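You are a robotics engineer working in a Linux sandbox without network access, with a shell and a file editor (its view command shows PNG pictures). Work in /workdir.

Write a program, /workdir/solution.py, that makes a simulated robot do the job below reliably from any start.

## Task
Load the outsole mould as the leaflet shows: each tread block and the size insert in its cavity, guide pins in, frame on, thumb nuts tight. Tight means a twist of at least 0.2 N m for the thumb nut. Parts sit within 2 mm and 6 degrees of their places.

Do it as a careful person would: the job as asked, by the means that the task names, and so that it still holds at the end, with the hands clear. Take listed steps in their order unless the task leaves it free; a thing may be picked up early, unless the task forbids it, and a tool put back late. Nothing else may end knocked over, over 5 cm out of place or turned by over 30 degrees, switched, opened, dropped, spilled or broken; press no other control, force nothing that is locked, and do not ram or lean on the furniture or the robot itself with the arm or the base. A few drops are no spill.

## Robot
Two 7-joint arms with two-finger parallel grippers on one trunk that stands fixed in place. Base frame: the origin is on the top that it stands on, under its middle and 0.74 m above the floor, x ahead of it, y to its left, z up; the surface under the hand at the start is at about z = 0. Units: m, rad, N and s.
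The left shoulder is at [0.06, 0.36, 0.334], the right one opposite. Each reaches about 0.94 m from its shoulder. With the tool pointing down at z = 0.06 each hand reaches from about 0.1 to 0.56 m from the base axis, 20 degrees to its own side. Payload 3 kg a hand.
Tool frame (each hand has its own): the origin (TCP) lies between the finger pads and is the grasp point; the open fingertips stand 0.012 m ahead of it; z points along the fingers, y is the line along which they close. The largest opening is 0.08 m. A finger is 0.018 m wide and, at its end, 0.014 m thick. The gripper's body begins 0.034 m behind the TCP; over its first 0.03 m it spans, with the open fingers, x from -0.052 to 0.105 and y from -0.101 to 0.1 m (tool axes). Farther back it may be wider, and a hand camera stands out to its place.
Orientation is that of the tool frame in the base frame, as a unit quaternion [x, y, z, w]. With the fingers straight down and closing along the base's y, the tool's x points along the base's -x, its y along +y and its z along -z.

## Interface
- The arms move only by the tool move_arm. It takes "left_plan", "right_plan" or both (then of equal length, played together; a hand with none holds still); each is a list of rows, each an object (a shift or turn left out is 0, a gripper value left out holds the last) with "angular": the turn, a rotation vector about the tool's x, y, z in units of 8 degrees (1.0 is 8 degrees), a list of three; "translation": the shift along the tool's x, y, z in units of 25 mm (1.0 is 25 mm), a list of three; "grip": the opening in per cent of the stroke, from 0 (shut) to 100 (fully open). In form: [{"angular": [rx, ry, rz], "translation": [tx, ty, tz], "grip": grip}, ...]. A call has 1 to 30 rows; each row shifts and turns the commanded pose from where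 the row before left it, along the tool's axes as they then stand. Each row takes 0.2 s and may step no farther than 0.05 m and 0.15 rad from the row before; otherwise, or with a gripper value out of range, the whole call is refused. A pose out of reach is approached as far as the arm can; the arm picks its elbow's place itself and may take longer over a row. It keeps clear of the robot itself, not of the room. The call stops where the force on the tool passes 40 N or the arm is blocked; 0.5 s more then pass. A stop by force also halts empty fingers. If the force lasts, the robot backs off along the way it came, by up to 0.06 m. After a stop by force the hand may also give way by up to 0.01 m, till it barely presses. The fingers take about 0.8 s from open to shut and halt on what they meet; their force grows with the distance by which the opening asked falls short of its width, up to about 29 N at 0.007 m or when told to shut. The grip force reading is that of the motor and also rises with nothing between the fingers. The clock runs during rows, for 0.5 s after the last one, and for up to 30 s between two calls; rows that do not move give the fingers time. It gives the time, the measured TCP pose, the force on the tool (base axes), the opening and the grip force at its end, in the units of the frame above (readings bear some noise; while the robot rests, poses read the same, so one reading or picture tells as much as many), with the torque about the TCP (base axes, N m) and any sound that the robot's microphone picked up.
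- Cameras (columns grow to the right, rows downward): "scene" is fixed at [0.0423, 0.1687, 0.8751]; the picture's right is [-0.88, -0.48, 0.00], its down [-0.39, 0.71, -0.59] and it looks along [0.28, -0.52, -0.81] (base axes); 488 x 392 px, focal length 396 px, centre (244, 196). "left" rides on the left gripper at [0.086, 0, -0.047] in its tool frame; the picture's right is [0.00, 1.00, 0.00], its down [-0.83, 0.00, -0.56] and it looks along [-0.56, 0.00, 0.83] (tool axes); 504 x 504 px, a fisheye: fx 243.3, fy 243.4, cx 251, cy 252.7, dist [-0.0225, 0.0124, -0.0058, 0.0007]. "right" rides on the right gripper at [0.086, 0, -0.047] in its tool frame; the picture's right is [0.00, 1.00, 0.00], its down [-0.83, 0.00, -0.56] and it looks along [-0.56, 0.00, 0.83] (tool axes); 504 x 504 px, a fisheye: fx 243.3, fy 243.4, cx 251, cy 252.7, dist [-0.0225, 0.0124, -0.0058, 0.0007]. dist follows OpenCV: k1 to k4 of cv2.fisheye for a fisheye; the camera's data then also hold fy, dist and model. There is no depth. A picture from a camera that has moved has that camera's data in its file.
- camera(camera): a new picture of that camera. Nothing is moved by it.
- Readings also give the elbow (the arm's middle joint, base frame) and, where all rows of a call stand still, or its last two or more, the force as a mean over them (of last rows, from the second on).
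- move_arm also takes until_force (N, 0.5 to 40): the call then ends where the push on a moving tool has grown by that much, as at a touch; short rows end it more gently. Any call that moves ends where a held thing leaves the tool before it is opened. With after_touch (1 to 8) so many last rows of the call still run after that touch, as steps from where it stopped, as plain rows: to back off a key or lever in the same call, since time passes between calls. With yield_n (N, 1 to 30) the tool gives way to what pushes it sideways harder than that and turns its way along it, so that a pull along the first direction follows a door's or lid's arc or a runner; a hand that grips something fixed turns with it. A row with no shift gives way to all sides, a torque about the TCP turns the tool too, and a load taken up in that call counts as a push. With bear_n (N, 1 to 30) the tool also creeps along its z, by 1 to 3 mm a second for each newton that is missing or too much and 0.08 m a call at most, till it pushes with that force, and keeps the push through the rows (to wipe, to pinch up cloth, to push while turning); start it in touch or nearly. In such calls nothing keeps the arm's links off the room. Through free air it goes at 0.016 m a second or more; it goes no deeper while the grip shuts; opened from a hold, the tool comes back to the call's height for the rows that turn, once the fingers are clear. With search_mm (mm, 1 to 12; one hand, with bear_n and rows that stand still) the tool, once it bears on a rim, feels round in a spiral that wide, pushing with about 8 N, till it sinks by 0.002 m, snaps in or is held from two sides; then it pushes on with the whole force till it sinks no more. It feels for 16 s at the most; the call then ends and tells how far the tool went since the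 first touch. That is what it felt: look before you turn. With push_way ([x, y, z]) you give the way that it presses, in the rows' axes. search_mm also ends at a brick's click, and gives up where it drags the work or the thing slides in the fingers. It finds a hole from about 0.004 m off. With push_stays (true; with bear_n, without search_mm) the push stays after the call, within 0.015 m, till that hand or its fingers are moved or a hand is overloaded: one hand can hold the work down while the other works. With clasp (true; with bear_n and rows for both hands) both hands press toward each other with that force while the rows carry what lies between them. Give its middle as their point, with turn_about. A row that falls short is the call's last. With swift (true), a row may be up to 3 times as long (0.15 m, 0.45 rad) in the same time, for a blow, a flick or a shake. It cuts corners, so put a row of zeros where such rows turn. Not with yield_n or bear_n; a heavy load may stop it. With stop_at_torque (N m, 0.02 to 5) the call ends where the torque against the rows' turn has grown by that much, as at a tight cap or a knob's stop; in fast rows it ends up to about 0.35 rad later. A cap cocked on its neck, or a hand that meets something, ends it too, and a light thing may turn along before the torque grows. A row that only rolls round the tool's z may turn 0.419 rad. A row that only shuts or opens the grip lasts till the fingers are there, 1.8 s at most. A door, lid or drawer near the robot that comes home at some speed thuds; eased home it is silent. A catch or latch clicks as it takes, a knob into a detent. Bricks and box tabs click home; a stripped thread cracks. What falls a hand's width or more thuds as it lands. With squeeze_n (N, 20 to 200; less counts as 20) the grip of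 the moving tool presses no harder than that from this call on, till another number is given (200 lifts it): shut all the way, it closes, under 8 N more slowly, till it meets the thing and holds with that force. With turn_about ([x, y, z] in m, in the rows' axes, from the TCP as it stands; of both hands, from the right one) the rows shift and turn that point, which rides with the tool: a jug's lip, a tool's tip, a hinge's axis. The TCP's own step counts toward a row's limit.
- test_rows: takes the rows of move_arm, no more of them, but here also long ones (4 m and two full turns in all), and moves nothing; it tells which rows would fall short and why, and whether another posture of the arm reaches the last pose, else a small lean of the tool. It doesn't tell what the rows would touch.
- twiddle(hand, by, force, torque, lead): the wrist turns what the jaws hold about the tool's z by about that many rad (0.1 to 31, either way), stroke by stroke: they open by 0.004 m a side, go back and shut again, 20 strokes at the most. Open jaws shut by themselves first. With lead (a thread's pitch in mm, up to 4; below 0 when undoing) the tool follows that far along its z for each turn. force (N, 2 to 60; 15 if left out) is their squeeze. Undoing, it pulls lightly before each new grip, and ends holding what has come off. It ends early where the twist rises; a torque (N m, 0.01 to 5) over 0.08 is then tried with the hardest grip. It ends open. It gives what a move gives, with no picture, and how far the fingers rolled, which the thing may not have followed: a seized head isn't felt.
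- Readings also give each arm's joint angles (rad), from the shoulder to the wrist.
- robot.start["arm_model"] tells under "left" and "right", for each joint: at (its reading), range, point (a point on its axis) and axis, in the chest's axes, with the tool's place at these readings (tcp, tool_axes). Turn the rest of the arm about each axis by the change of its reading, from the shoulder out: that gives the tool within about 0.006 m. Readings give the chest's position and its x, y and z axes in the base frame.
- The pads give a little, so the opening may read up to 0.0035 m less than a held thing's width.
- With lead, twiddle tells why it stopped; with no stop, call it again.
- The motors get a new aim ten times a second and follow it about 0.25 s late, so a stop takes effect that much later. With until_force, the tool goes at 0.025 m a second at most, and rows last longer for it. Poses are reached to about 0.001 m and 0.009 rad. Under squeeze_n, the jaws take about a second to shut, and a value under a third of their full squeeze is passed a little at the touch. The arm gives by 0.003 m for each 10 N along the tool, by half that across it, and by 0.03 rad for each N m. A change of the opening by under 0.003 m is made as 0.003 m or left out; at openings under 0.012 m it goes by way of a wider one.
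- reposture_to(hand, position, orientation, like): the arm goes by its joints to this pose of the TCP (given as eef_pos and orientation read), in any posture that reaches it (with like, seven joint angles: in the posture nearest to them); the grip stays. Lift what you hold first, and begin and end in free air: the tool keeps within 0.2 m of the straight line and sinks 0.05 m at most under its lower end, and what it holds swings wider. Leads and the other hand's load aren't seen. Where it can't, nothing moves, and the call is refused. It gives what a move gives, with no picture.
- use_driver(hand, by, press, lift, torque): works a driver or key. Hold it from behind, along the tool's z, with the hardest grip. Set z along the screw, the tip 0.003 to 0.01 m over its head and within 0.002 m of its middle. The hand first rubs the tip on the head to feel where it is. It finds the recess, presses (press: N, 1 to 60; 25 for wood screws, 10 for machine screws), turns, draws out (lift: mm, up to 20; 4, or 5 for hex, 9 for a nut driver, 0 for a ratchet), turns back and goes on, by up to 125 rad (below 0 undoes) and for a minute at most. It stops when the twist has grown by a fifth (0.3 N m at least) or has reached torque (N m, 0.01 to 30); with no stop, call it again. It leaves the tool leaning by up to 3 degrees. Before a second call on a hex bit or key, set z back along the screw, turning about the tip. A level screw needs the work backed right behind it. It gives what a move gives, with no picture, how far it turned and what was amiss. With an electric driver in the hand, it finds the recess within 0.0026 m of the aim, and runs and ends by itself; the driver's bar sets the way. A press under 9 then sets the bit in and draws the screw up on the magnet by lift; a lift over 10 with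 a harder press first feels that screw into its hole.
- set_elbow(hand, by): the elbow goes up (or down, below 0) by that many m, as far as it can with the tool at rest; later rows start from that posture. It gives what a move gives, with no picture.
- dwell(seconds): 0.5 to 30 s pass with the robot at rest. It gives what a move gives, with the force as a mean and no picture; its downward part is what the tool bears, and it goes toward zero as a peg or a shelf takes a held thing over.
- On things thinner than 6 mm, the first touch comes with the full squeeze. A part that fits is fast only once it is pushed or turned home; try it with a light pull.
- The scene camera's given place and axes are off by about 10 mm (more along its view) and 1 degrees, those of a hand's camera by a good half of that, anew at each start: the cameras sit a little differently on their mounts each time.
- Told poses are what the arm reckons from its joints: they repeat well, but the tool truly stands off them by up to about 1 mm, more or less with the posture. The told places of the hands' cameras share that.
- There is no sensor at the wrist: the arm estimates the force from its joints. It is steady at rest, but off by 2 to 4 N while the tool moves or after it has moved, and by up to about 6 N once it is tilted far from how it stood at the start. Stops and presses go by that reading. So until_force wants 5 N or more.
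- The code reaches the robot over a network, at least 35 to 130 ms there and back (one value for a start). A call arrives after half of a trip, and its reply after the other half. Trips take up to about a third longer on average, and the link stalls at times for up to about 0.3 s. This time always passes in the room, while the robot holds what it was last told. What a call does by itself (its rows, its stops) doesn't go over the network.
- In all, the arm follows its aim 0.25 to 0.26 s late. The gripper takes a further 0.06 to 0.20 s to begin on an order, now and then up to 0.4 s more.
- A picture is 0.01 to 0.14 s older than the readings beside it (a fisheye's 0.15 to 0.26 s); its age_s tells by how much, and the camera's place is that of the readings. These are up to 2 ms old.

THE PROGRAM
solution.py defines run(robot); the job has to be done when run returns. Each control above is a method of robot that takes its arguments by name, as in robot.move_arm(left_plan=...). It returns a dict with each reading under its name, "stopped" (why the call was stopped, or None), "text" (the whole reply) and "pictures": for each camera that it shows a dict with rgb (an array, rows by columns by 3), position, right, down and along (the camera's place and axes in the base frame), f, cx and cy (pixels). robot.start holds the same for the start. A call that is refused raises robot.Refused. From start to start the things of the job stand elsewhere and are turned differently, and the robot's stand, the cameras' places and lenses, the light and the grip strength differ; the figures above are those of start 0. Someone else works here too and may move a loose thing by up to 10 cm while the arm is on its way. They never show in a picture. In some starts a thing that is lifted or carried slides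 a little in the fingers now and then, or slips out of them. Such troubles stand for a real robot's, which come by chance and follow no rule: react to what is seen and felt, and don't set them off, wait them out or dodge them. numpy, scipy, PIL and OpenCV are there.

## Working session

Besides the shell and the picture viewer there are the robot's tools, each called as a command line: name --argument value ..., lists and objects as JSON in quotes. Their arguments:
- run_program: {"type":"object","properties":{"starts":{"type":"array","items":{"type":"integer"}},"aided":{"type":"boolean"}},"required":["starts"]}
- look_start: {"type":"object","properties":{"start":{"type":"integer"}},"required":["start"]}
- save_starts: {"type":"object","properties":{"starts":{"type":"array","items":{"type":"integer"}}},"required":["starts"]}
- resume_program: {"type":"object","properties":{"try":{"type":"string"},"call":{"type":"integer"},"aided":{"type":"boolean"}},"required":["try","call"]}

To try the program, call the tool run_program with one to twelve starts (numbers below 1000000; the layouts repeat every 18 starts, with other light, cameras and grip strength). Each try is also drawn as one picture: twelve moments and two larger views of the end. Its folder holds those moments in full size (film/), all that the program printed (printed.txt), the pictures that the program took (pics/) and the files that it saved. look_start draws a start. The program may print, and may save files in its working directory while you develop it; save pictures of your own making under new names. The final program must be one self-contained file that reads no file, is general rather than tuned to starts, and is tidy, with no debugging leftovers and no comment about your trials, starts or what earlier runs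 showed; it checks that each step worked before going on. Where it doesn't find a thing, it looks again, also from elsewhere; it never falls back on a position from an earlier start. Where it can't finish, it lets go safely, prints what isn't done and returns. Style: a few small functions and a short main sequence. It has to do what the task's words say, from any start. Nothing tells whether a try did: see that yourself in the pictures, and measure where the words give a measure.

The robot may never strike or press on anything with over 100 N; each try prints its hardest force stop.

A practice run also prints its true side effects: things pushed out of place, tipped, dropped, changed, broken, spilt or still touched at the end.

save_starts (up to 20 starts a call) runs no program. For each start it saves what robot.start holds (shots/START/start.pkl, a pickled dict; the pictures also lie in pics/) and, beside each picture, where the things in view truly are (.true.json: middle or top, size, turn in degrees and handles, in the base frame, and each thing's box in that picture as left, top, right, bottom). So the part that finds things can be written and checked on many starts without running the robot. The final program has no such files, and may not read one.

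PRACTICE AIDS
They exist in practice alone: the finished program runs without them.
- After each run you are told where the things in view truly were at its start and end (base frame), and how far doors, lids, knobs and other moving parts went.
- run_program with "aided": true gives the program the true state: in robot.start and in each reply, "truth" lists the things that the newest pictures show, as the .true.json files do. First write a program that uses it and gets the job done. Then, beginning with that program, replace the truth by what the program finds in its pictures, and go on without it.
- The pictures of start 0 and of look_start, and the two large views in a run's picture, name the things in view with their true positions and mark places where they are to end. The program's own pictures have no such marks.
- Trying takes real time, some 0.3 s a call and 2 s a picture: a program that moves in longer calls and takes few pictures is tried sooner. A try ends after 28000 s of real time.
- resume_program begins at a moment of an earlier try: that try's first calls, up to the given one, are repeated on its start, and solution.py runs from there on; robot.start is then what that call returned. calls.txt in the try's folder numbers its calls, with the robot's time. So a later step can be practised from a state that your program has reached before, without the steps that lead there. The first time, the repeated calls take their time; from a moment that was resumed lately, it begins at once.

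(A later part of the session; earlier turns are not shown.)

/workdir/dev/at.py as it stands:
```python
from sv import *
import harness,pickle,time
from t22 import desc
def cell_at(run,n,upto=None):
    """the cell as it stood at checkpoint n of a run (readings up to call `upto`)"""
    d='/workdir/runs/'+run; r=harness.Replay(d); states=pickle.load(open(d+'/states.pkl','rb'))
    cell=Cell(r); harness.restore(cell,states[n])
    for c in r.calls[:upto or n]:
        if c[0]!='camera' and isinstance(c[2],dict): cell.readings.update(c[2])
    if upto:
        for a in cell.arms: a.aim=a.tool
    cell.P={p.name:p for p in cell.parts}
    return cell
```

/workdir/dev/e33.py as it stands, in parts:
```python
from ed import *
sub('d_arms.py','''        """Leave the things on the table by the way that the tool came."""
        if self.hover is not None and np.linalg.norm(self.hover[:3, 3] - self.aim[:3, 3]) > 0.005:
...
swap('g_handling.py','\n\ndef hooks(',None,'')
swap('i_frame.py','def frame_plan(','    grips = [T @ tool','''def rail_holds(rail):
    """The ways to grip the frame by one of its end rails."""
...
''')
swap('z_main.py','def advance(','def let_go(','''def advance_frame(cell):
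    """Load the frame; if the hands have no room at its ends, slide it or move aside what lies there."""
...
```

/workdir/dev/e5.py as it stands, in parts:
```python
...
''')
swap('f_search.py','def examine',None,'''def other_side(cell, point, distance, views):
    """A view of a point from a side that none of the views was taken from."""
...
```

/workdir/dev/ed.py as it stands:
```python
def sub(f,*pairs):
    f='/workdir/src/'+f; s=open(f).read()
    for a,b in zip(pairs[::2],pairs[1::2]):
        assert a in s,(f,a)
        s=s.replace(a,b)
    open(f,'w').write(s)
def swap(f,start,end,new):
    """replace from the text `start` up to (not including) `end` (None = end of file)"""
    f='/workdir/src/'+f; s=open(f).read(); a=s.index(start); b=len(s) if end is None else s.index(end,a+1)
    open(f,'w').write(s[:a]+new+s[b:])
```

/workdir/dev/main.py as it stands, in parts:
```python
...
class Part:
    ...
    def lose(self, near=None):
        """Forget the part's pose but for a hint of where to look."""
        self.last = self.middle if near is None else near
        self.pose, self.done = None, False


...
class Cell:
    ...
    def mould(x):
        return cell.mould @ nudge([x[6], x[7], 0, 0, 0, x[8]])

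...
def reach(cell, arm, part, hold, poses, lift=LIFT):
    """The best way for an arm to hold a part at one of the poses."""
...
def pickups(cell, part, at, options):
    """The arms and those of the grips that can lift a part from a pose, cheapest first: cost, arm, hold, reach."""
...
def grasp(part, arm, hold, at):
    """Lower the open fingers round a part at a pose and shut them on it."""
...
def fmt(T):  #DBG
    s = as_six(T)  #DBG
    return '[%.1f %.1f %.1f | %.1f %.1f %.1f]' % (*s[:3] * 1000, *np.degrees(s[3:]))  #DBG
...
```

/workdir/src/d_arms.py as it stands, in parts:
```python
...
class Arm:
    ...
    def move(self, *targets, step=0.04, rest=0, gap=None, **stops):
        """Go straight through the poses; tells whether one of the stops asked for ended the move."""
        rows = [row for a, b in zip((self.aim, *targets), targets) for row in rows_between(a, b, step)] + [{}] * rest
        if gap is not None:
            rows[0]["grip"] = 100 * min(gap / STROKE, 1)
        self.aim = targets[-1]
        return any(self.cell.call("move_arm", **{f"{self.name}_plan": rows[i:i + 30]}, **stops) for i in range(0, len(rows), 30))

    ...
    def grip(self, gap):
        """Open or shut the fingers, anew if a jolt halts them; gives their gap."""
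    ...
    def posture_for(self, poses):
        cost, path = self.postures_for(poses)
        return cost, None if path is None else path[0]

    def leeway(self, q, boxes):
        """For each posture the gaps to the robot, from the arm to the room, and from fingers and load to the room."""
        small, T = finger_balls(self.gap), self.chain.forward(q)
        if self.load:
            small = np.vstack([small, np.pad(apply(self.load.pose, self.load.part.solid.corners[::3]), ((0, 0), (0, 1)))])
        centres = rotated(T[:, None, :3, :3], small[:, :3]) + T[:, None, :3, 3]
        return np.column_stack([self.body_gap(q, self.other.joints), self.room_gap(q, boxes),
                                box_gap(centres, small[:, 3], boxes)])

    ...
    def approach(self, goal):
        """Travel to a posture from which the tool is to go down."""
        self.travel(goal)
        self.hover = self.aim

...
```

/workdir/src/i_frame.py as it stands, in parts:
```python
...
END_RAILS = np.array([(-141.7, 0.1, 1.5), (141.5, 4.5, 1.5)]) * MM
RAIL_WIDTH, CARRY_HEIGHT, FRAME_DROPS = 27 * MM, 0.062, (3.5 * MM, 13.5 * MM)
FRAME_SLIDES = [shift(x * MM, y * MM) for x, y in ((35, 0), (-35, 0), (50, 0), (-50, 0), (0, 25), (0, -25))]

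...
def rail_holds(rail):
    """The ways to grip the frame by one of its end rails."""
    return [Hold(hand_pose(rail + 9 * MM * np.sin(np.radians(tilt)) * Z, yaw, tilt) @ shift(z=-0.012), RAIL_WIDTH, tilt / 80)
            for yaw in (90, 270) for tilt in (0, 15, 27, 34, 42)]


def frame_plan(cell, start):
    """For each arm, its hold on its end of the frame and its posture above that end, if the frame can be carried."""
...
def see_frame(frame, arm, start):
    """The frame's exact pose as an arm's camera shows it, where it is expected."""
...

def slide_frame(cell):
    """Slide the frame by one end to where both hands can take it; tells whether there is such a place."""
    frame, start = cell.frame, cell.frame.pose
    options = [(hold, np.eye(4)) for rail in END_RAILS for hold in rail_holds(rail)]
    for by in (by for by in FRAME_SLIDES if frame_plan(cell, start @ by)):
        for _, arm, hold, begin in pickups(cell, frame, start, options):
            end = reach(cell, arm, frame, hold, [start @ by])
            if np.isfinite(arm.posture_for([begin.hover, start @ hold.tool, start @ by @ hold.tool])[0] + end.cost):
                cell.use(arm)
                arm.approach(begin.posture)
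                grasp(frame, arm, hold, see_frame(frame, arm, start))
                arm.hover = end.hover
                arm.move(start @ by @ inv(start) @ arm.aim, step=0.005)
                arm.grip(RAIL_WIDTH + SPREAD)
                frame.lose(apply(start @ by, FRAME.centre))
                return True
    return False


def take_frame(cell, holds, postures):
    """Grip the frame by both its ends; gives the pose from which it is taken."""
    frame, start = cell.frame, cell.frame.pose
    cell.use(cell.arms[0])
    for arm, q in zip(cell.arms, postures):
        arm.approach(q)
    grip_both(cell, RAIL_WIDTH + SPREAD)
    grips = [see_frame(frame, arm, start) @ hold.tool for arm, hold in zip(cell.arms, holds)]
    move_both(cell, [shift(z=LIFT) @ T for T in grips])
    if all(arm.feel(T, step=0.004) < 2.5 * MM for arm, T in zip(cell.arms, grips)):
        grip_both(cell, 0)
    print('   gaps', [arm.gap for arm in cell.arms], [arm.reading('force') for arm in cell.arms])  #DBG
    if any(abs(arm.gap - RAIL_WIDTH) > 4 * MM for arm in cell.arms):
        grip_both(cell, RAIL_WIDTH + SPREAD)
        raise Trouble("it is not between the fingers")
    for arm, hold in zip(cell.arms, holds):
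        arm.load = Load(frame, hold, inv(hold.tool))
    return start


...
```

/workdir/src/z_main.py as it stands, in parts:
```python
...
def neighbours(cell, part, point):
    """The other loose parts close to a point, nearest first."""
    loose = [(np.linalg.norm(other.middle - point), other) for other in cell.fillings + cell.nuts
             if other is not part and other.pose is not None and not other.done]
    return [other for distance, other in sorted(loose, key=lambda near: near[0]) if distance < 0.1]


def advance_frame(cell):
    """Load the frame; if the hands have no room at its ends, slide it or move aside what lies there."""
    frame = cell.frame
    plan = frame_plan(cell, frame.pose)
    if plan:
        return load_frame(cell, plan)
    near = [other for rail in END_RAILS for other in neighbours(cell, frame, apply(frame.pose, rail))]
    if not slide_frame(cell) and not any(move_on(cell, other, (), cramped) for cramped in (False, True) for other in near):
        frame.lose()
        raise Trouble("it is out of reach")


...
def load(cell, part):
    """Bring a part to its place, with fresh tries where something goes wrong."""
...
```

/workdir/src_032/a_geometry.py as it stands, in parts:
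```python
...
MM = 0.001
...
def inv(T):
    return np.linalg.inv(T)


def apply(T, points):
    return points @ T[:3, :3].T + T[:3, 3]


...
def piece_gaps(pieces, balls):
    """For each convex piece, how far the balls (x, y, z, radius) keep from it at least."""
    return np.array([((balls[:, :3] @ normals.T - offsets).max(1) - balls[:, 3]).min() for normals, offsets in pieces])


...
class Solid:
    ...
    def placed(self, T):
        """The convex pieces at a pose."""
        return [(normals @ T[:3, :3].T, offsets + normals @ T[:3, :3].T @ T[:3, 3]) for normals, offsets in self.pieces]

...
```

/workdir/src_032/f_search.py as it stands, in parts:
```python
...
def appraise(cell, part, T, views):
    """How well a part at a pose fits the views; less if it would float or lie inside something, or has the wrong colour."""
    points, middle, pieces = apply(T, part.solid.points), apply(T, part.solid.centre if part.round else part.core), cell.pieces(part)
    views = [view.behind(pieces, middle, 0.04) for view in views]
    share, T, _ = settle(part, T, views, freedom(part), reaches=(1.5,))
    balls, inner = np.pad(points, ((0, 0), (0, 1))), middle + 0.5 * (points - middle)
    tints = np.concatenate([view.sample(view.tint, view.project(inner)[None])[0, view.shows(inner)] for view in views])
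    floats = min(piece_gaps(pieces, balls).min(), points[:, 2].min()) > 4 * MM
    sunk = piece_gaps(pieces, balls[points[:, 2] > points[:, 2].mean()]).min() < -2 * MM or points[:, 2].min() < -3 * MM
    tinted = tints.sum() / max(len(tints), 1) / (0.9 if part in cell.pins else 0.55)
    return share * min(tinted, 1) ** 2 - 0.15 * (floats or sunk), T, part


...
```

```bash
cd /workdir/dev && cat > e35.py <<'E'
from ed import *
sub('i_frame.py','((35, 0), (-35, 0), (50, 0), (-50, 0), (0, 25), (0, -25))','((35, 0), (-35, 0), (0, 25), (0, -25))')
swap('i_frame.py','def slide_frame(','def take_frame(','''def slide_plan(cell, start):
    """A plan that slides the frame by one end to where both hands can take it: arm, hold, both reaches."""
    frame = cell.frame
    others = np.vstack([apply(part.pose, part.solid.points) for part in cell.parts if part is not frame and part.pose is not None])
    ways = pickups(cell, frame, start, [(hold, np.eye(4)) for rail in END_RAILS for hold in rail_holds(rail)])
    for goal in (start @ by for by in FRAME_SLIDES):
        if piece_gaps(FRAME_BULK.placed(goal), as_balls(others)).min() > -2 * MM and frame_plan(cell, goal):
            for _, arm, hold, begin in ways:
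                end = reach(cell, arm, frame, hold, [goal])
                if np.isfinite(end.cost + arm.posture_for([begin.hover, start @ hold.tool, goal @ hold.tool])[0]):
                    return arm, hold, begin, end
    return ()


def slide_frame(cell, arm, hold, begin, end):
    frame = cell.frame
    cell.use(arm)
    arm.approach(begin.posture)
    grasp(frame, arm, hold, see_frame(frame, arm, begin.at))
    arm.hover = end.hover
    arm.move(end.at @ inv(begin.at) @ arm.aim, step=0.005)
    arm.grip(RAIL_WIDTH + SPREAD)
    frame.lose(apply(end.at, FRAME.centre))


''')
sub('z_main.py','''    near = [other for rail in END_RAILS for other in neighbours(cell, frame, apply(frame.pose, rail))]
    if not slide_frame(cell) and not any(''','''    plan = slide_plan(cell, frame.pose)
    if plan:
        return slide_frame(cell, *plan)
    near = [other for rail in END_RAILS for other in neighbours(cell, frame, apply(frame.pose, rail))]
    if not any(''')
sub('f_search.py','np.pad(points, ((0, 0), (0, 1)))','as_balls(points)')
sub('d_arms.py','np.pad(apply(self.load.pose, self.load.part.solid.corners[::3]), ((0, 0), (0, 1)))','as_balls(apply(self.load.pose, self.load.part.solid.corners[::3]))')
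E
python3 e35.py; grep -n "np.pad\|def piece_gaps" -A0 ../src/*.py; sed -n 1,182p ../src/a_geometry.py
```

```text
../src/a_geometry.py:124:def piece_gaps(pieces, balls):
--
../src/a_geometry.py:130:    return np.pad(outline, ((0, 0), (0, 1)), constant_values=z)
"""Load the outsole mould: size insert and tread blocks, guide pins, frame, thumb nuts."""
import contextlib
import copy
import functools
import itertools
from typing import NamedTuple

import cv2
import numpy as np
from scipy.ndimage import binary_fill_holes, maximum_filter
from scipy.optimize import least_squares
from scipy.sparse.csgraph import dijkstra
from scipy.spatial.transform import Rotation

MM = 0.001
X, Y, Z = np.eye(3)


class Trouble(Exception):
    """A step did not work out."""


# ---------------------------------------------------------------- geometry

def dot(a, b):
    return np.einsum("...i,...i", a, b)


def unit(v):
    return v / np.sqrt(dot(v, v) + 1e-24)[..., None]


def spin(axis, angle):
    """The rotation matrices about a unit axis for angles in rad."""
    K = np.array([[0, -axis[2], axis[1]], [axis[2], 0, -axis[0]], [-axis[1], axis[0], 0]])
    return np.eye(3) + np.multiply.outer(np.sin(angle), K) + np.multiply.outer(1 - np.cos(angle), K @ K)


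def pose(R=np.eye(3), p=(0, 0, 0)):
    T = np.zeros(np.shape(R)[:-2] + (4, 4))
    T[..., :3, :3], T[..., :3, 3], T[..., 3, 3] = R, p, 1
    return T


def shift(x=0.0, y=0.0, z=0.0):
    return pose(p=(x, y, z))


def turn(axis, degrees):
    return pose(spin(axis, np.radians(degrees)))


def nudge(six):
    """The pose for a shift and a rotation vector."""
    return pose(Rotation.from_rotvec(six[3:]).as_matrix(), six[:3])


def as_six(T):
    return np.append(T[:3, 3], Rotation.from_matrix(T[:3, :3]).as_rotvec())


def inv(T):
    return np.linalg.inv(T)


def apply(T, points):
    return points @ T[:3, :3].T + T[:3, 3]


def rotated(R, v):
    return (R @ v[..., None])[..., 0]


def apart(A, B):
    """Distance (m) and angle (degrees) between two poses."""
    six = as_six(inv(A) @ B)
    return np.linalg.norm(six[:3]), np.degrees(np.linalg.norm(six[3:]))


def heading(T):
    return np.degrees(np.arctan2(T[1, 0], T[0, 0]))


def slant(T):
    return np.degrees(np.arccos(np.clip(T[2, 2], -1, 1)))


def upright(T):
    return slant(T) < 16


def circle(radius, centre=(0, 0), corners=24):
    a = np.linspace(0, 2 * np.pi, corners, endpoint=False)
    return np.column_stack([np.cos(a), np.sin(a)]) * radius + centre


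def oblong(length, width, centre=(0, 0), bevel=0.0):
    x, y = length / 2, width / 2
    half = [(x, bevel - y), (x, y - bevel), (x - bevel, y), (bevel - x, y)] if bevel else [(x, -y), (x, y)]
    return np.vstack([half, np.negative(half)]) + centre


def side_normals(outline):
    side = unit(np.roll(outline, -1, 0) - outline)
    return np.column_stack([side[:, 1], -side[:, 0]])


def inset(outline, by):
    after = side_normals(outline)
    before = np.roll(after, 1, 0)
    return outline - by * (before + after) / (1 + dot(before, after))[:, None]


def crosses(pieces, starts, ends):
    """Which of the segments pass through one of the convex pieces (outward normals and their offsets)."""
    hit = np.zeros(len(starts), bool)
    for normals, offsets in pieces:
        rate = (ends - starts) @ normals.T + 1e-12
        at = (offsets - starts @ normals.T) / rate
        hit |= np.where(rate < 0, at, 0).max(1).clip(0) < np.where(rate > 0, at, 1).min(1).clip(None, 1)
    return hit


def piece_gaps(pieces, balls):
    """For each convex piece, how far the balls (x, y, z, radius) keep from it at least."""
    return np.array([((balls[:, :3] @ normals.T - offsets).max(1) - balls[:, 3]).min() for normals, offsets in pieces])


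def raised(outline, z):
    return np.pad(outline, ((0, 0), (0, 1)), constant_values=z)


def layers(outline, low, high, foot=(0, 0), crown=(0, 0)):
    """The rings of an upright convex piece, with chamfers (width, height) at its foot and crown."""
    profile = [(foot[0], low), (0, low + foot[1]), (0, high - crown[1]), (crown[0], high)]
    return np.array([raised(inset(outline, by), z) for by, z in dict.fromkeys(profile)])


class Solid:
    """Convex pieces (stacks of rings) and rims (outline, height, facing), in mm, with points along their edges."""

    def __init__(self, stacks, rims=(), spacing=1.5):
        self.pieces, self.boxes, edges = [], [], []
        for rings in stacks:
            onward = np.roll(rings, -1, 1)
            sides = unit(np.cross((onward - rings)[:-1], np.diff(rings, axis=0)))
            faces = np.concatenate([[0 * rings[0] - Z], sides, [0 * rings[0] + Z]])
            edges += zip(*(a.reshape(-1, 3) for a in (rings, onward, faces[:-1], faces[1:])))
            edges += zip(*(a.reshape(-1, 3) for a in (rings[:-1], rings[1:], sides, np.roll(sides, 1, 1))))
            low, high = rings.min((0, 1)) * MM, rings.max((0, 1)) * MM
            self.pieces.append((np.vstack([*sides, Z, -Z]), np.append(dot(sides, rings[:-1]) * MM, [high[2], -low[2]])))
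            self.boxes.append((shift(*(low + high) / 2), (high - low) / 2))
        for outline, z, facing in rims:
            ring = raised(outline, z)
            edges += [(a, b, facing * Z, facing * Z) for a, b in zip(ring, np.roll(ring, -1, 0))]
        samples = []
        for a, b, face, other in edges:
            count = max(1, int(np.linalg.norm(b - a) / spacing) - 1)
            samples += [((a + (b - a) * (i + 1) / (count + 1)) * MM, unit(b - a), face, other) for i in range(count)]
        self.points, self.ways, self.face, self.other = np.array(samples).transpose(1, 0, 2)
        self.bend = dot(self.face, self.other)
        self.corners = np.vstack([rings.reshape(-1, 3) for rings in stacks]) * MM
        self.centre = (self.corners.min(0) + self.corners.max(0)) / 2

    def placed(self, T):
        """The convex pieces at a pose."""
        return [(normals @ T[:3, :3].T, offsets + normals @ T[:3, :3].T @ T[:3, 3]) for normals, offsets in self.pieces]

    def lowest(self, T):
        return apply(T, self.corners)[:, 2].min()

    def edges(self, eye):
        """Points on the edges that show from an eye point, and how plainly (outline 1, crease less)."""
        sight = unit(eye - self.points)
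        front, back = dot(self.face, sight) > 0, dot(self.other, sight) > 0
        rim, crease = front & (self.bend > 0.9999), front & back & (self.bend < 0.75)
        keep = np.flatnonzero((front != back) | crease | rim)
        points, sight = self.points[keep], sight[keep]
        hidden = crosses(self.pieces, points + sight * 0.4 * MM + 1e-5 * (self.face + self.other)[keep], points + sight)
        backed = crosses(self.pieces, points - sight * 0.4 * MM + 1e-5 * (self.face + self.other)[keep], points - sight)
        weight = np.where(rim[keep] | ~(backed | crease[keep]), 1.0, 0.2)
        return points[~hidden], self.ways[keep][~hidden], weight[~hidden]
```

```bash
cd /workdir/dev && python3 - <<'E'
from ed import *
sub('a_geometry.py','''def piece_gaps(''','''def as_balls(points):
    return np.pad(points, ((0, 0), (0, 1)))


def piece_gaps(''')
E
cd .. && ./build.sh && cd dev && cat > s1.py <<'E'
from at import *
for run,n in (('032_start37',406),('032_start38',55)):
    cell=cell_at(run,n); frame=cell.frame; start=frame.pose
    for o in cell.fillings: o.pose=cell.mould@o.place; o.done=True
    arm,h,b,e=slide_plan(cell,start); print(run,arm.name,fmt(inv(b.at)@e.at))
E
python3 s1.py | grep -v "frame plan"
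```

```text
032_start37 left [35.0 0.0 0.0 | -0.0 -0.0 0.0]
032_start38 right [-35.0 0.0 0.0 | -0.0 0.0 0.0]
```

run_program --starts '[22,30,19,56,70,21,24,33,29,32]' --aided true

```text
start 22: the program ran to its end; ended at 332 s after 102 calls; force stops 0; side effects: none; picture: runs/033_start22/film.png
truly, at the start (base frame, m): orange tread block middle [0.543, -0.452, 0.01], turned 118.0 degrees; black tread block middle [0.182, -0.416, 0.01], turned -64.0 degrees; grey tread block middle [0.373, -0.444, 0.01], turned -93.0 degrees; grey tread block middle [0.293, -0.415, 0.01], turned 30.0 degrees; black tread block middle [0.1, -0.072, 0.01], turned -79.0 degrees; black tread block middle [0.12, 0.028, 0.01], turned 24.0 degrees; orange tread block middle [0.308, 0.14, 0.01], turned -152.0 degrees; grey tread block middle [0.092, -0.203, 0.01], turned -7.0 degrees; black tread block middle [0.22, 0.084, 0.01], turned -102.0 degrees; black tread block middle [0.411, 0.104, 0.01], turned 0.0 degrees; orange tread block middle [0.147, -0.492, 0.01], turned 33.0 degrees; brass size insert middle [0.524, 0.172, 0.008], turned -128.0 degrees; blue mould frame middle [0.418, -0.15, 0.016], turned -90.0 degrees; guide pin middle [0.468, 0.142, 0.027], turned 90.0 degrees; guide pin middle [0.468, -0.442, 0.027], turned 90.0 degrees; thumb nut middle [0.423, -0.086, 0.013], turned 7.0 degrees
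truly, at the end (base frame, m): orange tread block middle [0.543, -0.452, 0.01], turned 118.0 degrees; black tread block middle [0.333, -0.36, 0.01], turned -45.0 degrees; grey tread block middle [0.373, -0.444, 0.01], turned -93.0 degrees; grey tread block middle [0.293, -0.415, 0.01], turned 30.0 degrees; black tread block middle [0.1, -0.072, 0.01], turned -79.0 degrees; black tread block middle [0.12, 0.028, 0.01], turned 24.0 degrees; orange tread block middle [0.308, 0.14, 0.01], turned -152.0 degrees; grey tread block middle [0.092, -0.203, 0.01], turned -7.0 degrees; black tread block middle [0.22, 0.084, 0.01], turned -102.0 degrees; orange tread block middle [0.147, -0.492, 0.01], turned 33.0 degrees; brass size insert middle [0.242, -0.12, 0.022], turned -90.0 degrees; blue mould frame middle [0.418, -0.15, 0.016], turned -90.0 degrees; guide pin middle [0.468, -0.442, 0.027], turned 90.0 degrees; thumb nut middle [0.423, -0.086, 0.013], turned 7.0 degrees; thumb nut middle [0.464, -0.323, 0.011], turned -5.0 degrees; card tube middle [0.335, -0.583, 0.08], turned 90.0 degrees
truly, parts that move: right upper tongue turns from 0 (shut) to 75 (open) degrees: -0 at the start, -0 to -0 on the way, -0 at the end
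end call 99 t 298
Not done: far heel block, far breast block, near heel block, near breast block, far waist block, far ball block, near waist block, near ball block, far front block, near front block, toe block, heel guide pin, toe guide pin, frame, far thumb nut, near thumb nut
 real 1072 s, in calls 284 s

start 30: the program ran to its end; ended at 1412 s after 837 calls; force stops 1, the hardest at 40 N; side effects: none; picture: runs/033_start30/film.png
truly, at the start (base frame, m): orange tread block middle [0.629, -0.624, 0.01], turned 51.0 degrees; black tread block middle [0.325, -0.609, 0.01], turned -145.0 degrees; grey tread block middle [0.093, -0.509, 0.01], turned -20.0 degrees; grey tread block middle [0.095, -0.595, 0.01], turned 171.0 degrees; black tread block middle [0.301, -0.112, 0.01], turned 66.0 degrees; black tread block middle [0.399, -0.056, 0.01], turned 80.0 degrees; orange tread block middle [0.273, 0.007, 0.01], turned -44.0 degrees; grey tread block middle [0.257, -0.603, 0.01], turned -85.0 degrees; black tread block middle [0.103, 0.042, 0.01], turned -111.0 degrees; black tread block middle [0.528, -0.038, 0.01], turned -84.0 degrees; orange tread block middle [0.185, -0.545, 0.01], turned -92.0 degrees; brass size insert middle [0.059, -0.158, 0.008], turned -25.0 degrees; blue mould frame middle [0.418, -0.3, 0.016], turned -90.0 degrees; guide pin middle [0.468, -0.008, 0.027], turned 90.0 degrees; guide pin middle [0.468, -0.592, 0.027], turned 90.0 degrees; thumb nut middle [0.419, -0.241, 0.009], turned -120.0 degrees
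truly, at the end (base frame, m): orange tread block middle [0.251, -0.414, 0.024], turned -90.0 degrees; black tread block middle [0.225, -0.383, 0.024], turned -90.0 degrees; grey tread block middle [0.268, -0.382, 0.024], turned -90.0 degrees; grey tread block middle [0.223, -0.347, 0.024], turned -90.0 degrees; black tread block middle [0.267, -0.349, 0.024], turned -90.0 degrees; black tread block middle [0.224, -0.31, 0.024], turned -90.0 degrees; orange tread block middle [0.264, -0.311, 0.024], turned -90.0 degrees; grey tread block middle [0.229, -0.23, 0.024], turned -90.0 degrees; black tread block middle [0.261, -0.23, 0.024], turned -90.0 degrees; black tread block middle [0.227, -0.193, 0.024], turned -90.0 degrees; orange tread block middle [0.26, -0.192, 0.024], turned -90.0 degrees; brass size insert middle [0.242, -0.27, 0.022], turned -90.0 degrees; blue mould frame middle [0.245, -0.3, 0.024], turned -90.0 degrees; guide pin middle [0.296, -0.17, 0.026], turned 9.0 degrees; guide pin middle [0.195, -0.435, 0.026], turned 110.0 degrees; thumb nut middle [0.189, -0.255, 0.037], turned 177.0 degrees
end call 832 t 1401
Not done: nothing
 real 1952 s, in calls 1836 s

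start 19: the program ran to its end; ended at 1591 s after 924 calls; force stops 2, the hardest at 44 N; side effects: none; picture: runs/033_start19/film.png
truly, at the start (base frame, m): orange tread block middle [0.129, -0.643, 0.01], turned 180.0 degrees; black tread block middle [0.535, -0.649, 0.01], turned -82.0 degrees; grey tread block middle [0.34, -0.609, 0.01], turned -117.0 degrees; grey tread block middle [0.259, -0.572, 0.01], turned -93.0 degrees; black tread block middle [0.081, -0.198, 0.01], turned -142.0 degrees; black tread block middle [0.293, -0.115, 0.01], turned -60.0 degrees; orange tread block middle [0.384, -0.041, 0.01], turned -125.0 degrees; grey tread block middle [0.407, -0.651, 0.01], turned -84.0 degrees; black tread block middle [0.179, -0.049, 0.01], turned -141.0 degrees; black tread block middle [0.377, -0.137, 0.01], turned 118.0 degrees; orange tread block middle [0.119, -0.56, 0.01], turned -37.0 degrees; brass size insert middle [0.434, -0.163, 0.008], turned -3.0 degrees; blue mould frame middle [0.418, -0.35, 0.016], turned -90.0 degrees; guide pin middle [0.468, -0.058, 0.027], turned 90.0 degrees; guide pin middle [0.468, -0.642, 0.027], turned 90.0 degrees; thumb nut middle [0.555, -0.026, 0.009], turned 145.0 degrees
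truly, at the end (base frame, m): orange tread block middle [0.25, -0.464, 0.024], turned -90.0 degrees; black tread block middle [0.224, -0.434, 0.024], turned -90.0 degrees; grey tread block middle [0.267, -0.433, 0.024], turned -90.0 degrees; grey tread block middle [0.223, -0.398, 0.024], turned -91.0 degrees; black tread block middle [0.268, -0.399, 0.024], turned -90.0 degrees; black tread block middle [0.224, -0.36, 0.024], turned -90.0 degrees; orange tread block middle [0.264, -0.361, 0.024], turned -90.0 degrees; grey tread block middle [0.228, -0.28, 0.024], turned -90.0 degrees; black tread block middle [0.261, -0.281, 0.024], turned -90.0 degrees; black tread block middle [0.227, -0.243, 0.024], turned -90.0 degrees; orange tread block middle [0.261, -0.242, 0.024], turned -90.0 degrees; brass size insert middle [0.242, -0.32, 0.022], turned -90.0 degrees; blue mould frame middle [0.246, -0.35, 0.024], turned -90.0 degrees; guide pin middle [0.296, -0.22, 0.026], turned -149.0 degrees; guide pin middle [0.195, -0.485, 0.026], turned -170.0 degrees; thumb nut middle [0.301, -0.345, 0.037], turned 72.0 degrees
end call 919 t 1582
Not done: nothing
 real 2199 s, in calls 1990 s

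start 56: the program ran to its end; ended at 1574 s after 925 calls; force stops 0; side effects: none; picture: runs/033_start56/film.png
truly, at the start (base frame, m): orange tread block middle [0.393, -0.561, 0.01], turned -152.0 degrees; black tread block middle [0.415, -0.686, 0.01], turned -68.0 degrees; grey tread block middle [0.082, -0.668, 0.01], turned 180.0 degrees; grey tread block middle [0.056, -0.588, 0.01], turned -104.0 degrees; black tread block middle [0.136, -0.019, 0.01], turned 139.0 degrees; black tread block middle [0.222, -0.1, 0.01], turned 51.0 degrees; orange tread block middle [0.323, -0.015, 0.01], turned -20.0 degrees; grey tread block middle [0.24, -0.609, 0.01], turned -144.0 degrees; black tread block middle [0.13, -0.14, 0.01], turned -99.0 degrees; black tread block middle [0.402, -0.138, 0.01], turned -134.0 degrees; orange tread block middle [0.126, -0.579, 0.01], turned -145.0 degrees; brass size insert middle [0.129, -0.226, 0.008], turned 74.0 degrees; blue mould frame middle [0.412, -0.353, 0.016], turned -90.0 degrees; guide pin middle [0.468, -0.058, 0.027], turned 90.0 degrees; guide pin middle [0.468, -0.642, 0.027], turned 90.0 degrees; thumb nut middle [0.417, -0.243, 0.013], turned -4.0 degrees
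truly, at the end (base frame, m): orange tread block middle [0.251, -0.464, 0.024], turned -90.0 degrees; black tread block middle [0.225, -0.434, 0.024], turned -90.0 degrees; grey tread block middle [0.267, -0.432, 0.024], turned -90.0 degrees; grey tread block middle [0.224, -0.398, 0.024], turned -90.0 degrees; black tread block middle [0.268, -0.399, 0.024], turned -90.0 degrees; black tread block middle [0.224, -0.359, 0.024], turned -90.0 degrees; orange tread block middle [0.264, -0.36, 0.024], turned -89.0 degrees; grey tread block middle [0.229, -0.28, 0.024], turned -90.0 degrees; black tread block middle [0.26, -0.28, 0.024], turned -90.0 degrees; black tread block middle [0.227, -0.243, 0.024], turned -90.0 degrees; orange tread block middle [0.261, -0.242, 0.024], turned -90.0 degrees; brass size insert middle [0.242, -0.32, 0.022], turned -91.0 degrees; blue mould frame middle [0.245, -0.35, 0.024], turned -90.0 degrees; guide pin middle [0.296, -0.22, 0.026], turned 10.0 degrees; guide pin middle [0.195, -0.485, 0.026], turned 130.0 degrees; thumb nut middle [0.189, -0.305, 0.037], turned -139.0 degrees
end call 920 t 1564
Not done: nothing
 real 2075 s, in calls 1951 s

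start 70: the program ran to its end; ended at 1083 s after 610 calls; force stops 0; side effects: none; picture: runs/033_start70/film.png
truly, at the start (base frame, m): black tread block middle [0.308, -0.413, 0.01], turned 68.0 degrees; grey tread block middle [0.048, -0.141, 0.01], turned -81.0 degrees; grey tread block middle [0.295, -0.34, 0.01], turned 150.0 degrees; black tread block middle [0.211, 0.177, 0.01], turned -152.0 degrees; black tread block middle [0.368, 0.172, 0.01], turned -171.0 degrees; orange tread block middle [0.296, 0.205, 0.01], turned -23.0 degrees; grey tread block middle [0.36, -0.262, 0.01], turned -70.0 degrees; black tread block middle [0.431, 0.298, 0.01], turned -154.0 degrees; orange tread block middle [0.204, -0.346, 0.01], turned 134.0 degrees; brass size insert middle [0.526, 0.304, 0.008], turned 122.0 degrees; blue mould frame middle [0.418, -0.05, 0.016], turned -90.0 degrees; guide pin middle [0.468, 0.242, 0.027], turned 90.0 degrees; guide pin middle [0.468, -0.342, 0.027], turned 90.0 degrees; thumb nut middle [0.339, -0.078, 0.013], turned -90.0 degrees; thumb nut middle [0.432, -0.068, 0.009], turned 152.0 degrees; leaflet middle [0.597, -0.05, 0.133], turned -90.0 degrees
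truly, at the end (base frame, m): orange tread block middle [0.25, -0.164, 0.024], turned -90.0 degrees; black tread block middle [0.225, -0.133, 0.024], turned -90.0 degrees; grey tread block middle [0.267, -0.132, 0.024], turned -90.0 degrees; grey tread block middle [0.223, -0.098, 0.024], turned -90.0 degrees; black tread block middle [0.268, -0.099, 0.024], turned -90.0 degrees; black tread block middle [0.224, -0.06, 0.024], turned -90.0 degrees; orange tread block middle [0.263, -0.061, 0.024], turned -90.0 degrees; grey tread block middle [0.229, 0.02, 0.024], turned -91.0 degrees; black tread block middle [0.261, 0.019, 0.024], turned -90.0 degrees; black tread block middle [0.227, 0.057, 0.024], turned -90.0 degrees; orange tread block middle [0.26, 0.058, 0.024], turned -90.0 degrees; brass size insert middle [0.242, -0.02, 0.022], turned -90.0 degrees; blue mould frame middle [0.246, -0.05, 0.024], turned -90.0 degrees; guide pin middle [0.296, 0.08, 0.026], turned -131.0 degrees; guide pin middle [0.196, -0.185, 0.026], turned 28.0 degrees; thumb nut middle [0.189, -0.005, 0.037], turned -137.0 degrees
end call 606 t 1074
Not done: nothing
 real 1446 s, in calls 1343 s

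start 21: the program ran to its end; ended at 979 s after 583 calls; force stops 0; side effects: none; picture: runs/033_start21/film.png
truly, at the start (base frame, m): orange tread block middle [0.223, -0.336, 0.01], turned 74.0 degrees; black tread block middle [0.382, -0.385, 0.01], turned -30.0 degrees; grey tread block middle [0.038, -0.126, 0.01], turned 64.0 degrees; grey tread block middle [0.583, -0.388, 0.01], turned -84.0 degrees; black tread block middle [0.129, -0.128, 0.01], turned -106.0 degrees; black tread block middle [0.383, 0.187, 0.01], turned -22.0 degrees; orange tread block middle [0.531, 0.289, 0.01], turned -13.0 degrees; grey tread block middle [0.134, -0.239, 0.01], turned 31.0 degrees; black tread block middle [0.118, 0.063, 0.01], turned -108.0 degrees; black tread block middle [0.294, 0.158, 0.01], turned 159.0 degrees; orange tread block middle [0.622, -0.305, 0.01], turned -176.0 degrees; brass size insert middle [0.211, 0.184, 0.008], turned 13.0 degrees; blue mould frame middle [0.413, -0.048, 0.016], turned -91.0 degrees; guide pin middle [0.468, 0.242, 0.027], turned 90.0 degrees; guide pin middle [0.468, -0.342, 0.027], turned 90.0 degrees; thumb nut middle [0.413, -0.268, 0.009], turned -33.0 degrees
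truly, at the end (base frame, m): orange tread block middle [0.25, -0.164, 0.024], turned -90.0 degrees; black tread block middle [0.225, -0.134, 0.024], turned -90.0 degrees; grey tread block middle [0.267, -0.132, 0.024], turned -90.0 degrees; grey tread block middle [0.224, -0.098, 0.024], turned -90.0 degrees; black tread block middle [0.267, -0.099, 0.024], turned -90.0 degrees; black tread block middle [0.225, -0.06, 0.024], turned -90.0 degrees; orange tread block middle [0.264, -0.061, 0.024], turned -90.0 degrees; grey tread block middle [0.228, 0.02, 0.024], turned -90.0 degrees; black tread block middle [0.261, 0.019, 0.024], turned -90.0 degrees; black tread block middle [0.227, 0.057, 0.024], turned -90.0 degrees; orange tread block middle [0.261, 0.057, 0.024], turned -90.0 degrees; brass size insert middle [0.242, -0.02, 0.022], turned -90.0 degrees; blue mould frame middle [0.246, -0.05, 0.024], turned -90.0 degrees; guide pin middle [0.296, 0.08, 0.026], turned -131.0 degrees; guide pin middle [0.195, -0.185, 0.026], turned 30.0 degrees; thumb nut middle [0.301, -0.045, 0.037], turned -55.0 degrees
end call 579 t 971
Not done: nothing
 real 1277 s, in calls 1184 s

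start 24: the program ran to its end; ended at 1337 s after 790 calls; force stops 1, the hardest at 40 N; side effects: none; picture: runs/033_start24/film.png
truly, at the start (base frame, m): orange tread block middle [0.14, -0.155, 0.01], turned -48.0 degrees; black tread block middle [0.3, -0.269, 0.01], turned 18.0 degrees; grey tread block middle [0.384, -0.359, 0.01], turned -33.0 degrees; grey tread block middle [0.133, -0.252, 0.01], turned -176.0 degrees; black tread block middle [0.206, 0.199, 0.01], turned 140.0 degrees; black tread block middle [0.328, 0.194, 0.01], turned -94.0 degrees; orange tread block middle [0.086, -0.008, 0.01], turned -16.0 degrees; grey tread block middle [0.2, -0.272, 0.01], turned 46.0 degrees; black tread block middle [0.202, 0.279, 0.01], turned -76.0 degrees; black tread block middle [0.62, 0.214, 0.01], turned 42.0 degrees; orange tread block middle [0.031, -0.24, 0.01], turned -41.0 degrees; brass size insert middle [0.131, 0.056, 0.008], turned 114.0 degrees; blue mould frame middle [0.418, -0.05, 0.016], turned -90.0 degrees; guide pin middle [0.468, 0.242, 0.027], turned 90.0 degrees; guide pin middle [0.468, -0.342, 0.027], turned 90.0 degrees; thumb nut middle [0.238, 0.194, 0.009], turned 173.0 degrees
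truly, at the end (base frame, m): orange tread block middle [0.25, -0.164, 0.024], turned -90.0 degrees; black tread block middle [0.225, -0.133, 0.024], turned -90.0 degrees; grey tread block middle [0.267, -0.133, 0.024], turned -90.0 degrees; grey tread block middle [0.223, -0.098, 0.024], turned -90.0 degrees; black tread block middle [0.268, -0.099, 0.024], turned -90.0 degrees; black tread block middle [0.224, -0.06, 0.024], turned -90.0 degrees; orange tread block middle [0.263, -0.061, 0.024], turned -90.0 degrees; grey tread block middle [0.228, 0.02, 0.024], turned -90.0 degrees; black tread block middle [0.26, 0.019, 0.024], turned -90.0 degrees; black tread block middle [0.226, 0.057, 0.024], turned -90.0 degrees; orange tread block middle [0.26, 0.058, 0.024], turned -90.0 degrees; brass size insert middle [0.242, -0.02, 0.022], turned -91.0 degrees; blue mould frame middle [0.246, -0.05, 0.024], turned -90.0 degrees; guide pin middle [0.296, 0.08, 0.026], turned -131.0 degrees; guide pin middle [0.195, -0.185, 0.026], turned 28.0 degrees; thumb nut middle [0.301, -0.045, 0.037], turned 133.0 degrees
end call 786 t 1329
Not done: nothing
 real 1875 s, in calls 1716 s

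start 33: the program ran to its end; ended at 1292 s after 684 calls; force stops 0; side effects: none; picture: runs/033_start33/film.png
truly, at the start (base frame, m): orange tread block middle [0.482, -0.555, 0.01], turned -98.0 degrees; black tread block middle [0.133, -0.533, 0.01], turned 2.0 degrees; grey tread block middle [0.129, -0.46, 0.01], turned 18.0 degrees; grey tread block middle [0.288, -0.474, 0.01], turned -158.0 degrees; black tread block middle [0.154, -0.235, 0.01], turned 137.0 degrees; black tread block middle [0.303, 0.031, 0.01], turned 23.0 degrees; grey tread block middle [0.388, -0.542, 0.01], turned 16.0 degrees; black tread block middle [0.182, 0.085, 0.01], turned -96.0 degrees; black tread block middle [0.404, -0.002, 0.01], turned -166.0 degrees; orange tread block middle [0.335, -0.408, 0.01], turned 1.0 degrees; brass size insert middle [0.056, -0.141, 0.008], turned 45.0 degrees; blue mould frame middle [0.412, -0.202, 0.016], turned -90.0 degrees; guide pin middle [0.468, 0.092, 0.027], turned 90.0 degrees; guide pin middle [0.468, -0.492, 0.027], turned 90.0 degrees; thumb nut middle [0.275, 0.098, 0.009], turned 141.0 degrees; thumb nut middle [0.277, -0.51, 0.009], turned 120.0 degrees
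truly, at the end (base frame, m): orange tread block middle [0.251, -0.314, 0.024], turned -90.0 degrees; black tread block middle [0.225, -0.284, 0.024], turned -90.0 degrees; grey tread block middle [0.267, -0.282, 0.024], turned -91.0 degrees; grey tread block middle [0.223, -0.248, 0.024], turned -90.0 degrees; black tread block middle [0.267, -0.248, 0.024], turned -90.0 degrees; black tread block middle [0.224, -0.21, 0.024], turned -90.0 degrees; orange tread block middle [0.264, -0.21, 0.024], turned -90.0 degrees; grey tread block middle [0.228, -0.13, 0.024], turned -90.0 degrees; black tread block middle [0.26, -0.131, 0.024], turned -90.0 degrees; black tread block middle [0.227, -0.093, 0.024], turned -90.0 degrees; orange tread block middle [0.261, -0.093, 0.024], turned -90.0 degrees; brass size insert middle [0.242, -0.17, 0.022], turned -90.0 degrees; blue mould frame middle [0.246, -0.2, 0.024], turned -90.0 degrees; guide pin middle [0.296, -0.07, 0.026], turned 109.0 degrees; guide pin middle [0.195, -0.335, 0.026], turned 129.0 degrees; thumb nut middle [0.301, -0.195, 0.037], turned 40.0 degrees
end call 679 t 1282
Not done: nothing
 real 1989 s, in calls 1644 s

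start 29: the program ran to its end; ended at 30 s after 18 calls; force stops 0; side effects: none; picture: runs/033_start29/film.png
truly, at the start (base frame, m): orange tread block middle [0.399, -0.566, 0.01], turned -151.0 degrees; black tread block middle [0.389, -0.679, 0.01], turned 118.0 degrees; grey tread block middle [0.031, -0.576, 0.01], turned 179.0 degrees; grey tread block middle [0.169, -0.564, 0.01], turned -98.0 degrees; black tread block middle [0.211, -0.059, 0.01], turned -12.0 degrees; black tread block middle [0.207, -0.142, 0.01], turned -112.0 degrees; orange tread block middle [0.086, -0.227, 0.01], turned 13.0 degrees; grey tread block middle [0.219, -0.654, 0.01], turned -48.0 degrees; black tread block middle [0.074, -0.083, 0.01], turned 18.0 degrees; black tread block middle [0.292, -0.041, 0.01], turned -116.0 degrees; orange tread block middle [0.288, -0.587, 0.01], turned -79.0 degrees; brass size insert middle [0.564, -0.06, 0.008], turned 17.0 degrees; blue mould frame middle [0.418, -0.35, 0.016], turned -90.0 degrees; guide pin middle [0.468, -0.058, 0.027], turned 90.0 degrees; guide pin middle [0.468, -0.642, 0.027], turned 90.0 degrees; thumb nut middle [0.227, -0.245, 0.027], turned 42.0 degrees
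truly, at the end (base frame, m): orange tread block middle [0.399, -0.566, 0.01], turned -151.0 degrees; black tread block middle [0.389, -0.679, 0.01], turned 118.0 degrees; grey tread block middle [0.031, -0.576, 0.01], turned 179.0 degrees; grey tread block middle [0.169, -0.564, 0.01], turned -98.0 degrees; black tread block middle [0.211, -0.059, 0.01], turned -12.0 degrees; black tread block middle [0.207, -0.142, 0.01], turned -112.0 degrees; orange tread block middle [0.086, -0.227, 0.01], turned 13.0 degrees; grey tread block middle [0.219, -0.654, 0.01], turned -48.0 degrees; black tread block middle [0.074, -0.083, 0.01], turned 18.0 degrees; black tread block middle [0.292, -0.041, 0.01], turned -116.0 degrees; orange tread block middle [0.288, -0.587, 0.01], turned -79.0 degrees; brass size insert middle [0.564, -0.06, 0.008], turned 17.0 degrees; blue mould frame middle [0.418, -0.35, 0.016], turned -90.0 degrees; guide pin middle [0.468, -0.058, 0.027], turned 90.0 degrees; guide pin middle [0.468, -0.642, 0.027], turned 90.0 degrees; thumb nut middle [0.227, -0.245, 0.027], turned 42.0 degrees
end call 14 t 23
Not done: size insert, far heel block, far breast block, near heel block, near breast block, far waist block, far ball block, near waist block, near ball block, far front block, near front block, toe block, heel guide pin, toe guide pin, frame, far thumb nut, near thumb nut
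 real 38 s, in calls 33 s

start 32: the program ran to its end; ended at 1263 s after 667 calls; force stops 0; side effects: none; picture: runs/033_start32/film.png
truly, at the start (base frame, m): orange tread block middle [0.589, -0.705, 0.01], turned -120.0 degrees; black tread block middle [0.143, -0.511, 0.01], turned 171.0 degrees; grey tread block middle [0.354, -0.651, 0.01], turned -121.0 degrees; grey tread block middle [0.356, -0.578, 0.01], turned 134.0 degrees; black tread block middle [0.261, -0.059, 0.01], turned -176.0 degrees; orange tread block middle [0.176, -0.079, 0.01], turned -176.0 degrees; grey tread block middle [0.54, -0.614, 0.01], turned 145.0 degrees; black tread block middle [0.288, -0.126, 0.01], turned 96.0 degrees; black tread block middle [0.358, -0.116, 0.01], turned 148.0 degrees; orange tread block middle [0.111, -0.66, 0.01], turned 115.0 degrees; brass size insert middle [0.126, -0.139, 0.008], turned 5.0 degrees; blue mould frame middle [0.418, -0.35, 0.016], turned -90.0 degrees; guide pin middle [0.468, -0.058, 0.027], turned 90.0 degrees; guide pin middle [0.468, -0.642, 0.027], turned 90.0 degrees; thumb nut middle [0.392, -0.158, 0.009], turned -20.0 degrees; thumb nut middle [0.199, -0.552, 0.009], turned 57.0 degrees
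truly, at the end (base frame, m): orange tread block middle [0.251, -0.464, 0.024], turned -90.0 degrees; black tread block middle [0.225, -0.433, 0.024], turned -90.0 degrees; grey tread block middle [0.268, -0.432, 0.024], turned -90.0 degrees; grey tread block middle [0.224, -0.397, 0.024], turned -90.0 degrees; black tread block middle [0.268, -0.399, 0.024], turned -90.0 degrees; black tread block middle [0.225, -0.36, 0.024], turned -90.0 degrees; orange tread block middle [0.264, -0.361, 0.024], turned -90.0 degrees; grey tread block middle [0.228, -0.28, 0.024], turned -90.0 degrees; black tread block middle [0.261, -0.28, 0.024], turned -90.0 degrees; black tread block middle [0.227, -0.243, 0.024], turned -90.0 degrees; orange tread block middle [0.261, -0.242, 0.024], turned -91.0 degrees; brass size insert middle [0.242, -0.32, 0.022], turned -90.0 degrees; blue mould frame middle [0.418, -0.35, 0.016], turned -90.0 degrees; guide pin middle [0.473, -0.048, 0.032], turned 102.0 degrees; guide pin middle [0.468, -0.642, 0.027], turned 90.0 degrees; thumb nut middle [0.392, -0.158, 0.009], turned -20.0 degrees
end call 664 t 1257
Not done: heel guide pin, toe guide pin, frame, far thumb nut, near thumb nut
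 real 2650 s, in calls 1275 s
```

```bash
cd /workdir && cat runs/033_start29/log.txt | cut -c1-200; echo ----; grep -v noticed runs/033_start22/log.txt | cut -c1-170 | sed -n 10,60p; echo ---; grep -n "heel guide pin" runs/033_start32/log.txt | head -3
```

```text
Stopped: the mould is not to be seen.
end call 14 t 23
Not done: size insert, far heel block, far breast block, near heel block, near breast block, far waist block, far ball block, near waist block, near ball block, far front block, near front block, toe 
----
   view -90 0.87
left 4 mount [ 1.9  6.4 20.1 11.3  9.4  5.3 -0.1 -0.6 -0.6] rms 0.49
mould [ 245.17 -150.1 ] -90.0710633213359
frame 0.92 [  0.76 172.45  12.52  -0.73  -2.2    0.72] leaflet [  0.02 352.98   0.     0.     0.     3.33]
   examined far thumb nut 0.62 slant 55 [172.8 219.   12.1] 3 TRUE [ 0.   0.2 -1.1] yaw 79 tilt 54 call 43
   examined size insert 0.72 slant 2 [-321.9  278.9    9.1] 3 TRUE [-0.4  0.6 -1.1] yaw 0 tilt 0 call 52
   examined near thumb nut 0.69 slant 91 [-64.1 177.1  13.4] 3 TRUE [ 0.6  0.2 -0.4] yaw -9 tilt 90 call 59
size insert call 59 t 117
   direct size insert left tilt 2 0 slant 2 0 width 22 0.0 0.5 0.6 
   confirm size insert 0.62 [-0.6 -0.5 -0.1 | 0.0 -0.0 -1.2] TRUE [-0.4 -0.2 -0.5] yaw 1 tilt 0
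   grip 21.6 of 22.0 [0.3 -0.3 0.2 | -0.1 -0.1 -0.1]
   mould 0.89 [0.3 -0.9 1.3 | 0.2 -0.1 0.1]
   down -0.4 [-0.4 0.2 -0.4 | -0.0 0.1 0.0] [0.1 2.9 5.4] TRUE [ 0.9  0.4 -1.2] yaw -0 tilt 2
   height -1.1 tilt 0 [-0.3  2.6  5.5] TRUE [ 0.9  0.4 -1.2] yaw -0 tilt 0
far heel block call 76 t 148
   relay near front block right tilt 48 48 slant 0 0 width 16 2.5 1.1 0.5 
   confirm near front block 0.89 [0.9 1.7 -0.2 | 0.0 0.0 -0.1] TRUE [-1.2  1.8  0.2] yaw -0 tilt 0
   grip 14.3 of 15.6 [-0.9 0.8 0.2 | 0.2 -0.1 0.0]
far heel block call 91 t 186
   relay far heel block right tilt 37 37 slant 0 0 width 15 2.1 3.8 0.4 
far heel block: the right arm finds no way
far heel block call 92 t 201
   relay far heel block right tilt 40 40 slant 0 0 width 70 3.6 3.9 0.4 
far heel block: the right arm finds no way
far heel block call 92 t 201
   relay far heel block right tilt 28 28 slant 0 0 width 70 5.8 3.5 1.0 
far heel block: the right arm finds no way
far heel block call 92 t 201
   relay far heel block right tilt 38 38 slant 0 0 width 15 2.9 5.6 0.5 
far heel block: the right arm finds no way
far heel block call 92 t 201
   relay far heel block right tilt 39 39 slant 0 0 width 70 4.0 5.3 0.5 
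far heel block: the right arm finds no way
far heel block call 92 t 201
   relay far heel block right tilt 34 34 slant 0 0 width 70 8.3 4.3 0.5 
far heel block: the right arm finds no way
far heel block call 92 t 201
   relay far heel block right tilt 31 31 slant 0 0 width 70 6.0 3.3 0.7 
far heel block: the right arm finds no way
far heel block call 92 t 201
   relay far heel block right tilt 33 33 slant 0 0 width 15 4.5 7.0 0.4 
far heel block: the right arm finds no way
far heel block call 92 t 201
   relay far heel block right tilt 36 36 slant 0 0 width 15 2.0 8.8 0.4 
far heel block: the right arm finds no way
far heel block call 92 t 201
far heel block: it is out of reach
far heel block call 92 t 201
   relay far heel block right tilt 39 39 slant 0 0 width 15 5.2 10.6 0.5 
far heel block: the right arm finds no way
far heel block call 95 t 236
---
134:heel guide pin call 332 t 539
135:   direct heel guide pin left tilt 0 0 slant 0 0 width 10 0.0 0.3 0.4 
136:   confirm heel guide pin 0.75 [0.4 0.1 -0.0 | 0.0 0.0 0.0] TRUE [-0.5 -0.5  0.5] yaw 120 tilt 0
```

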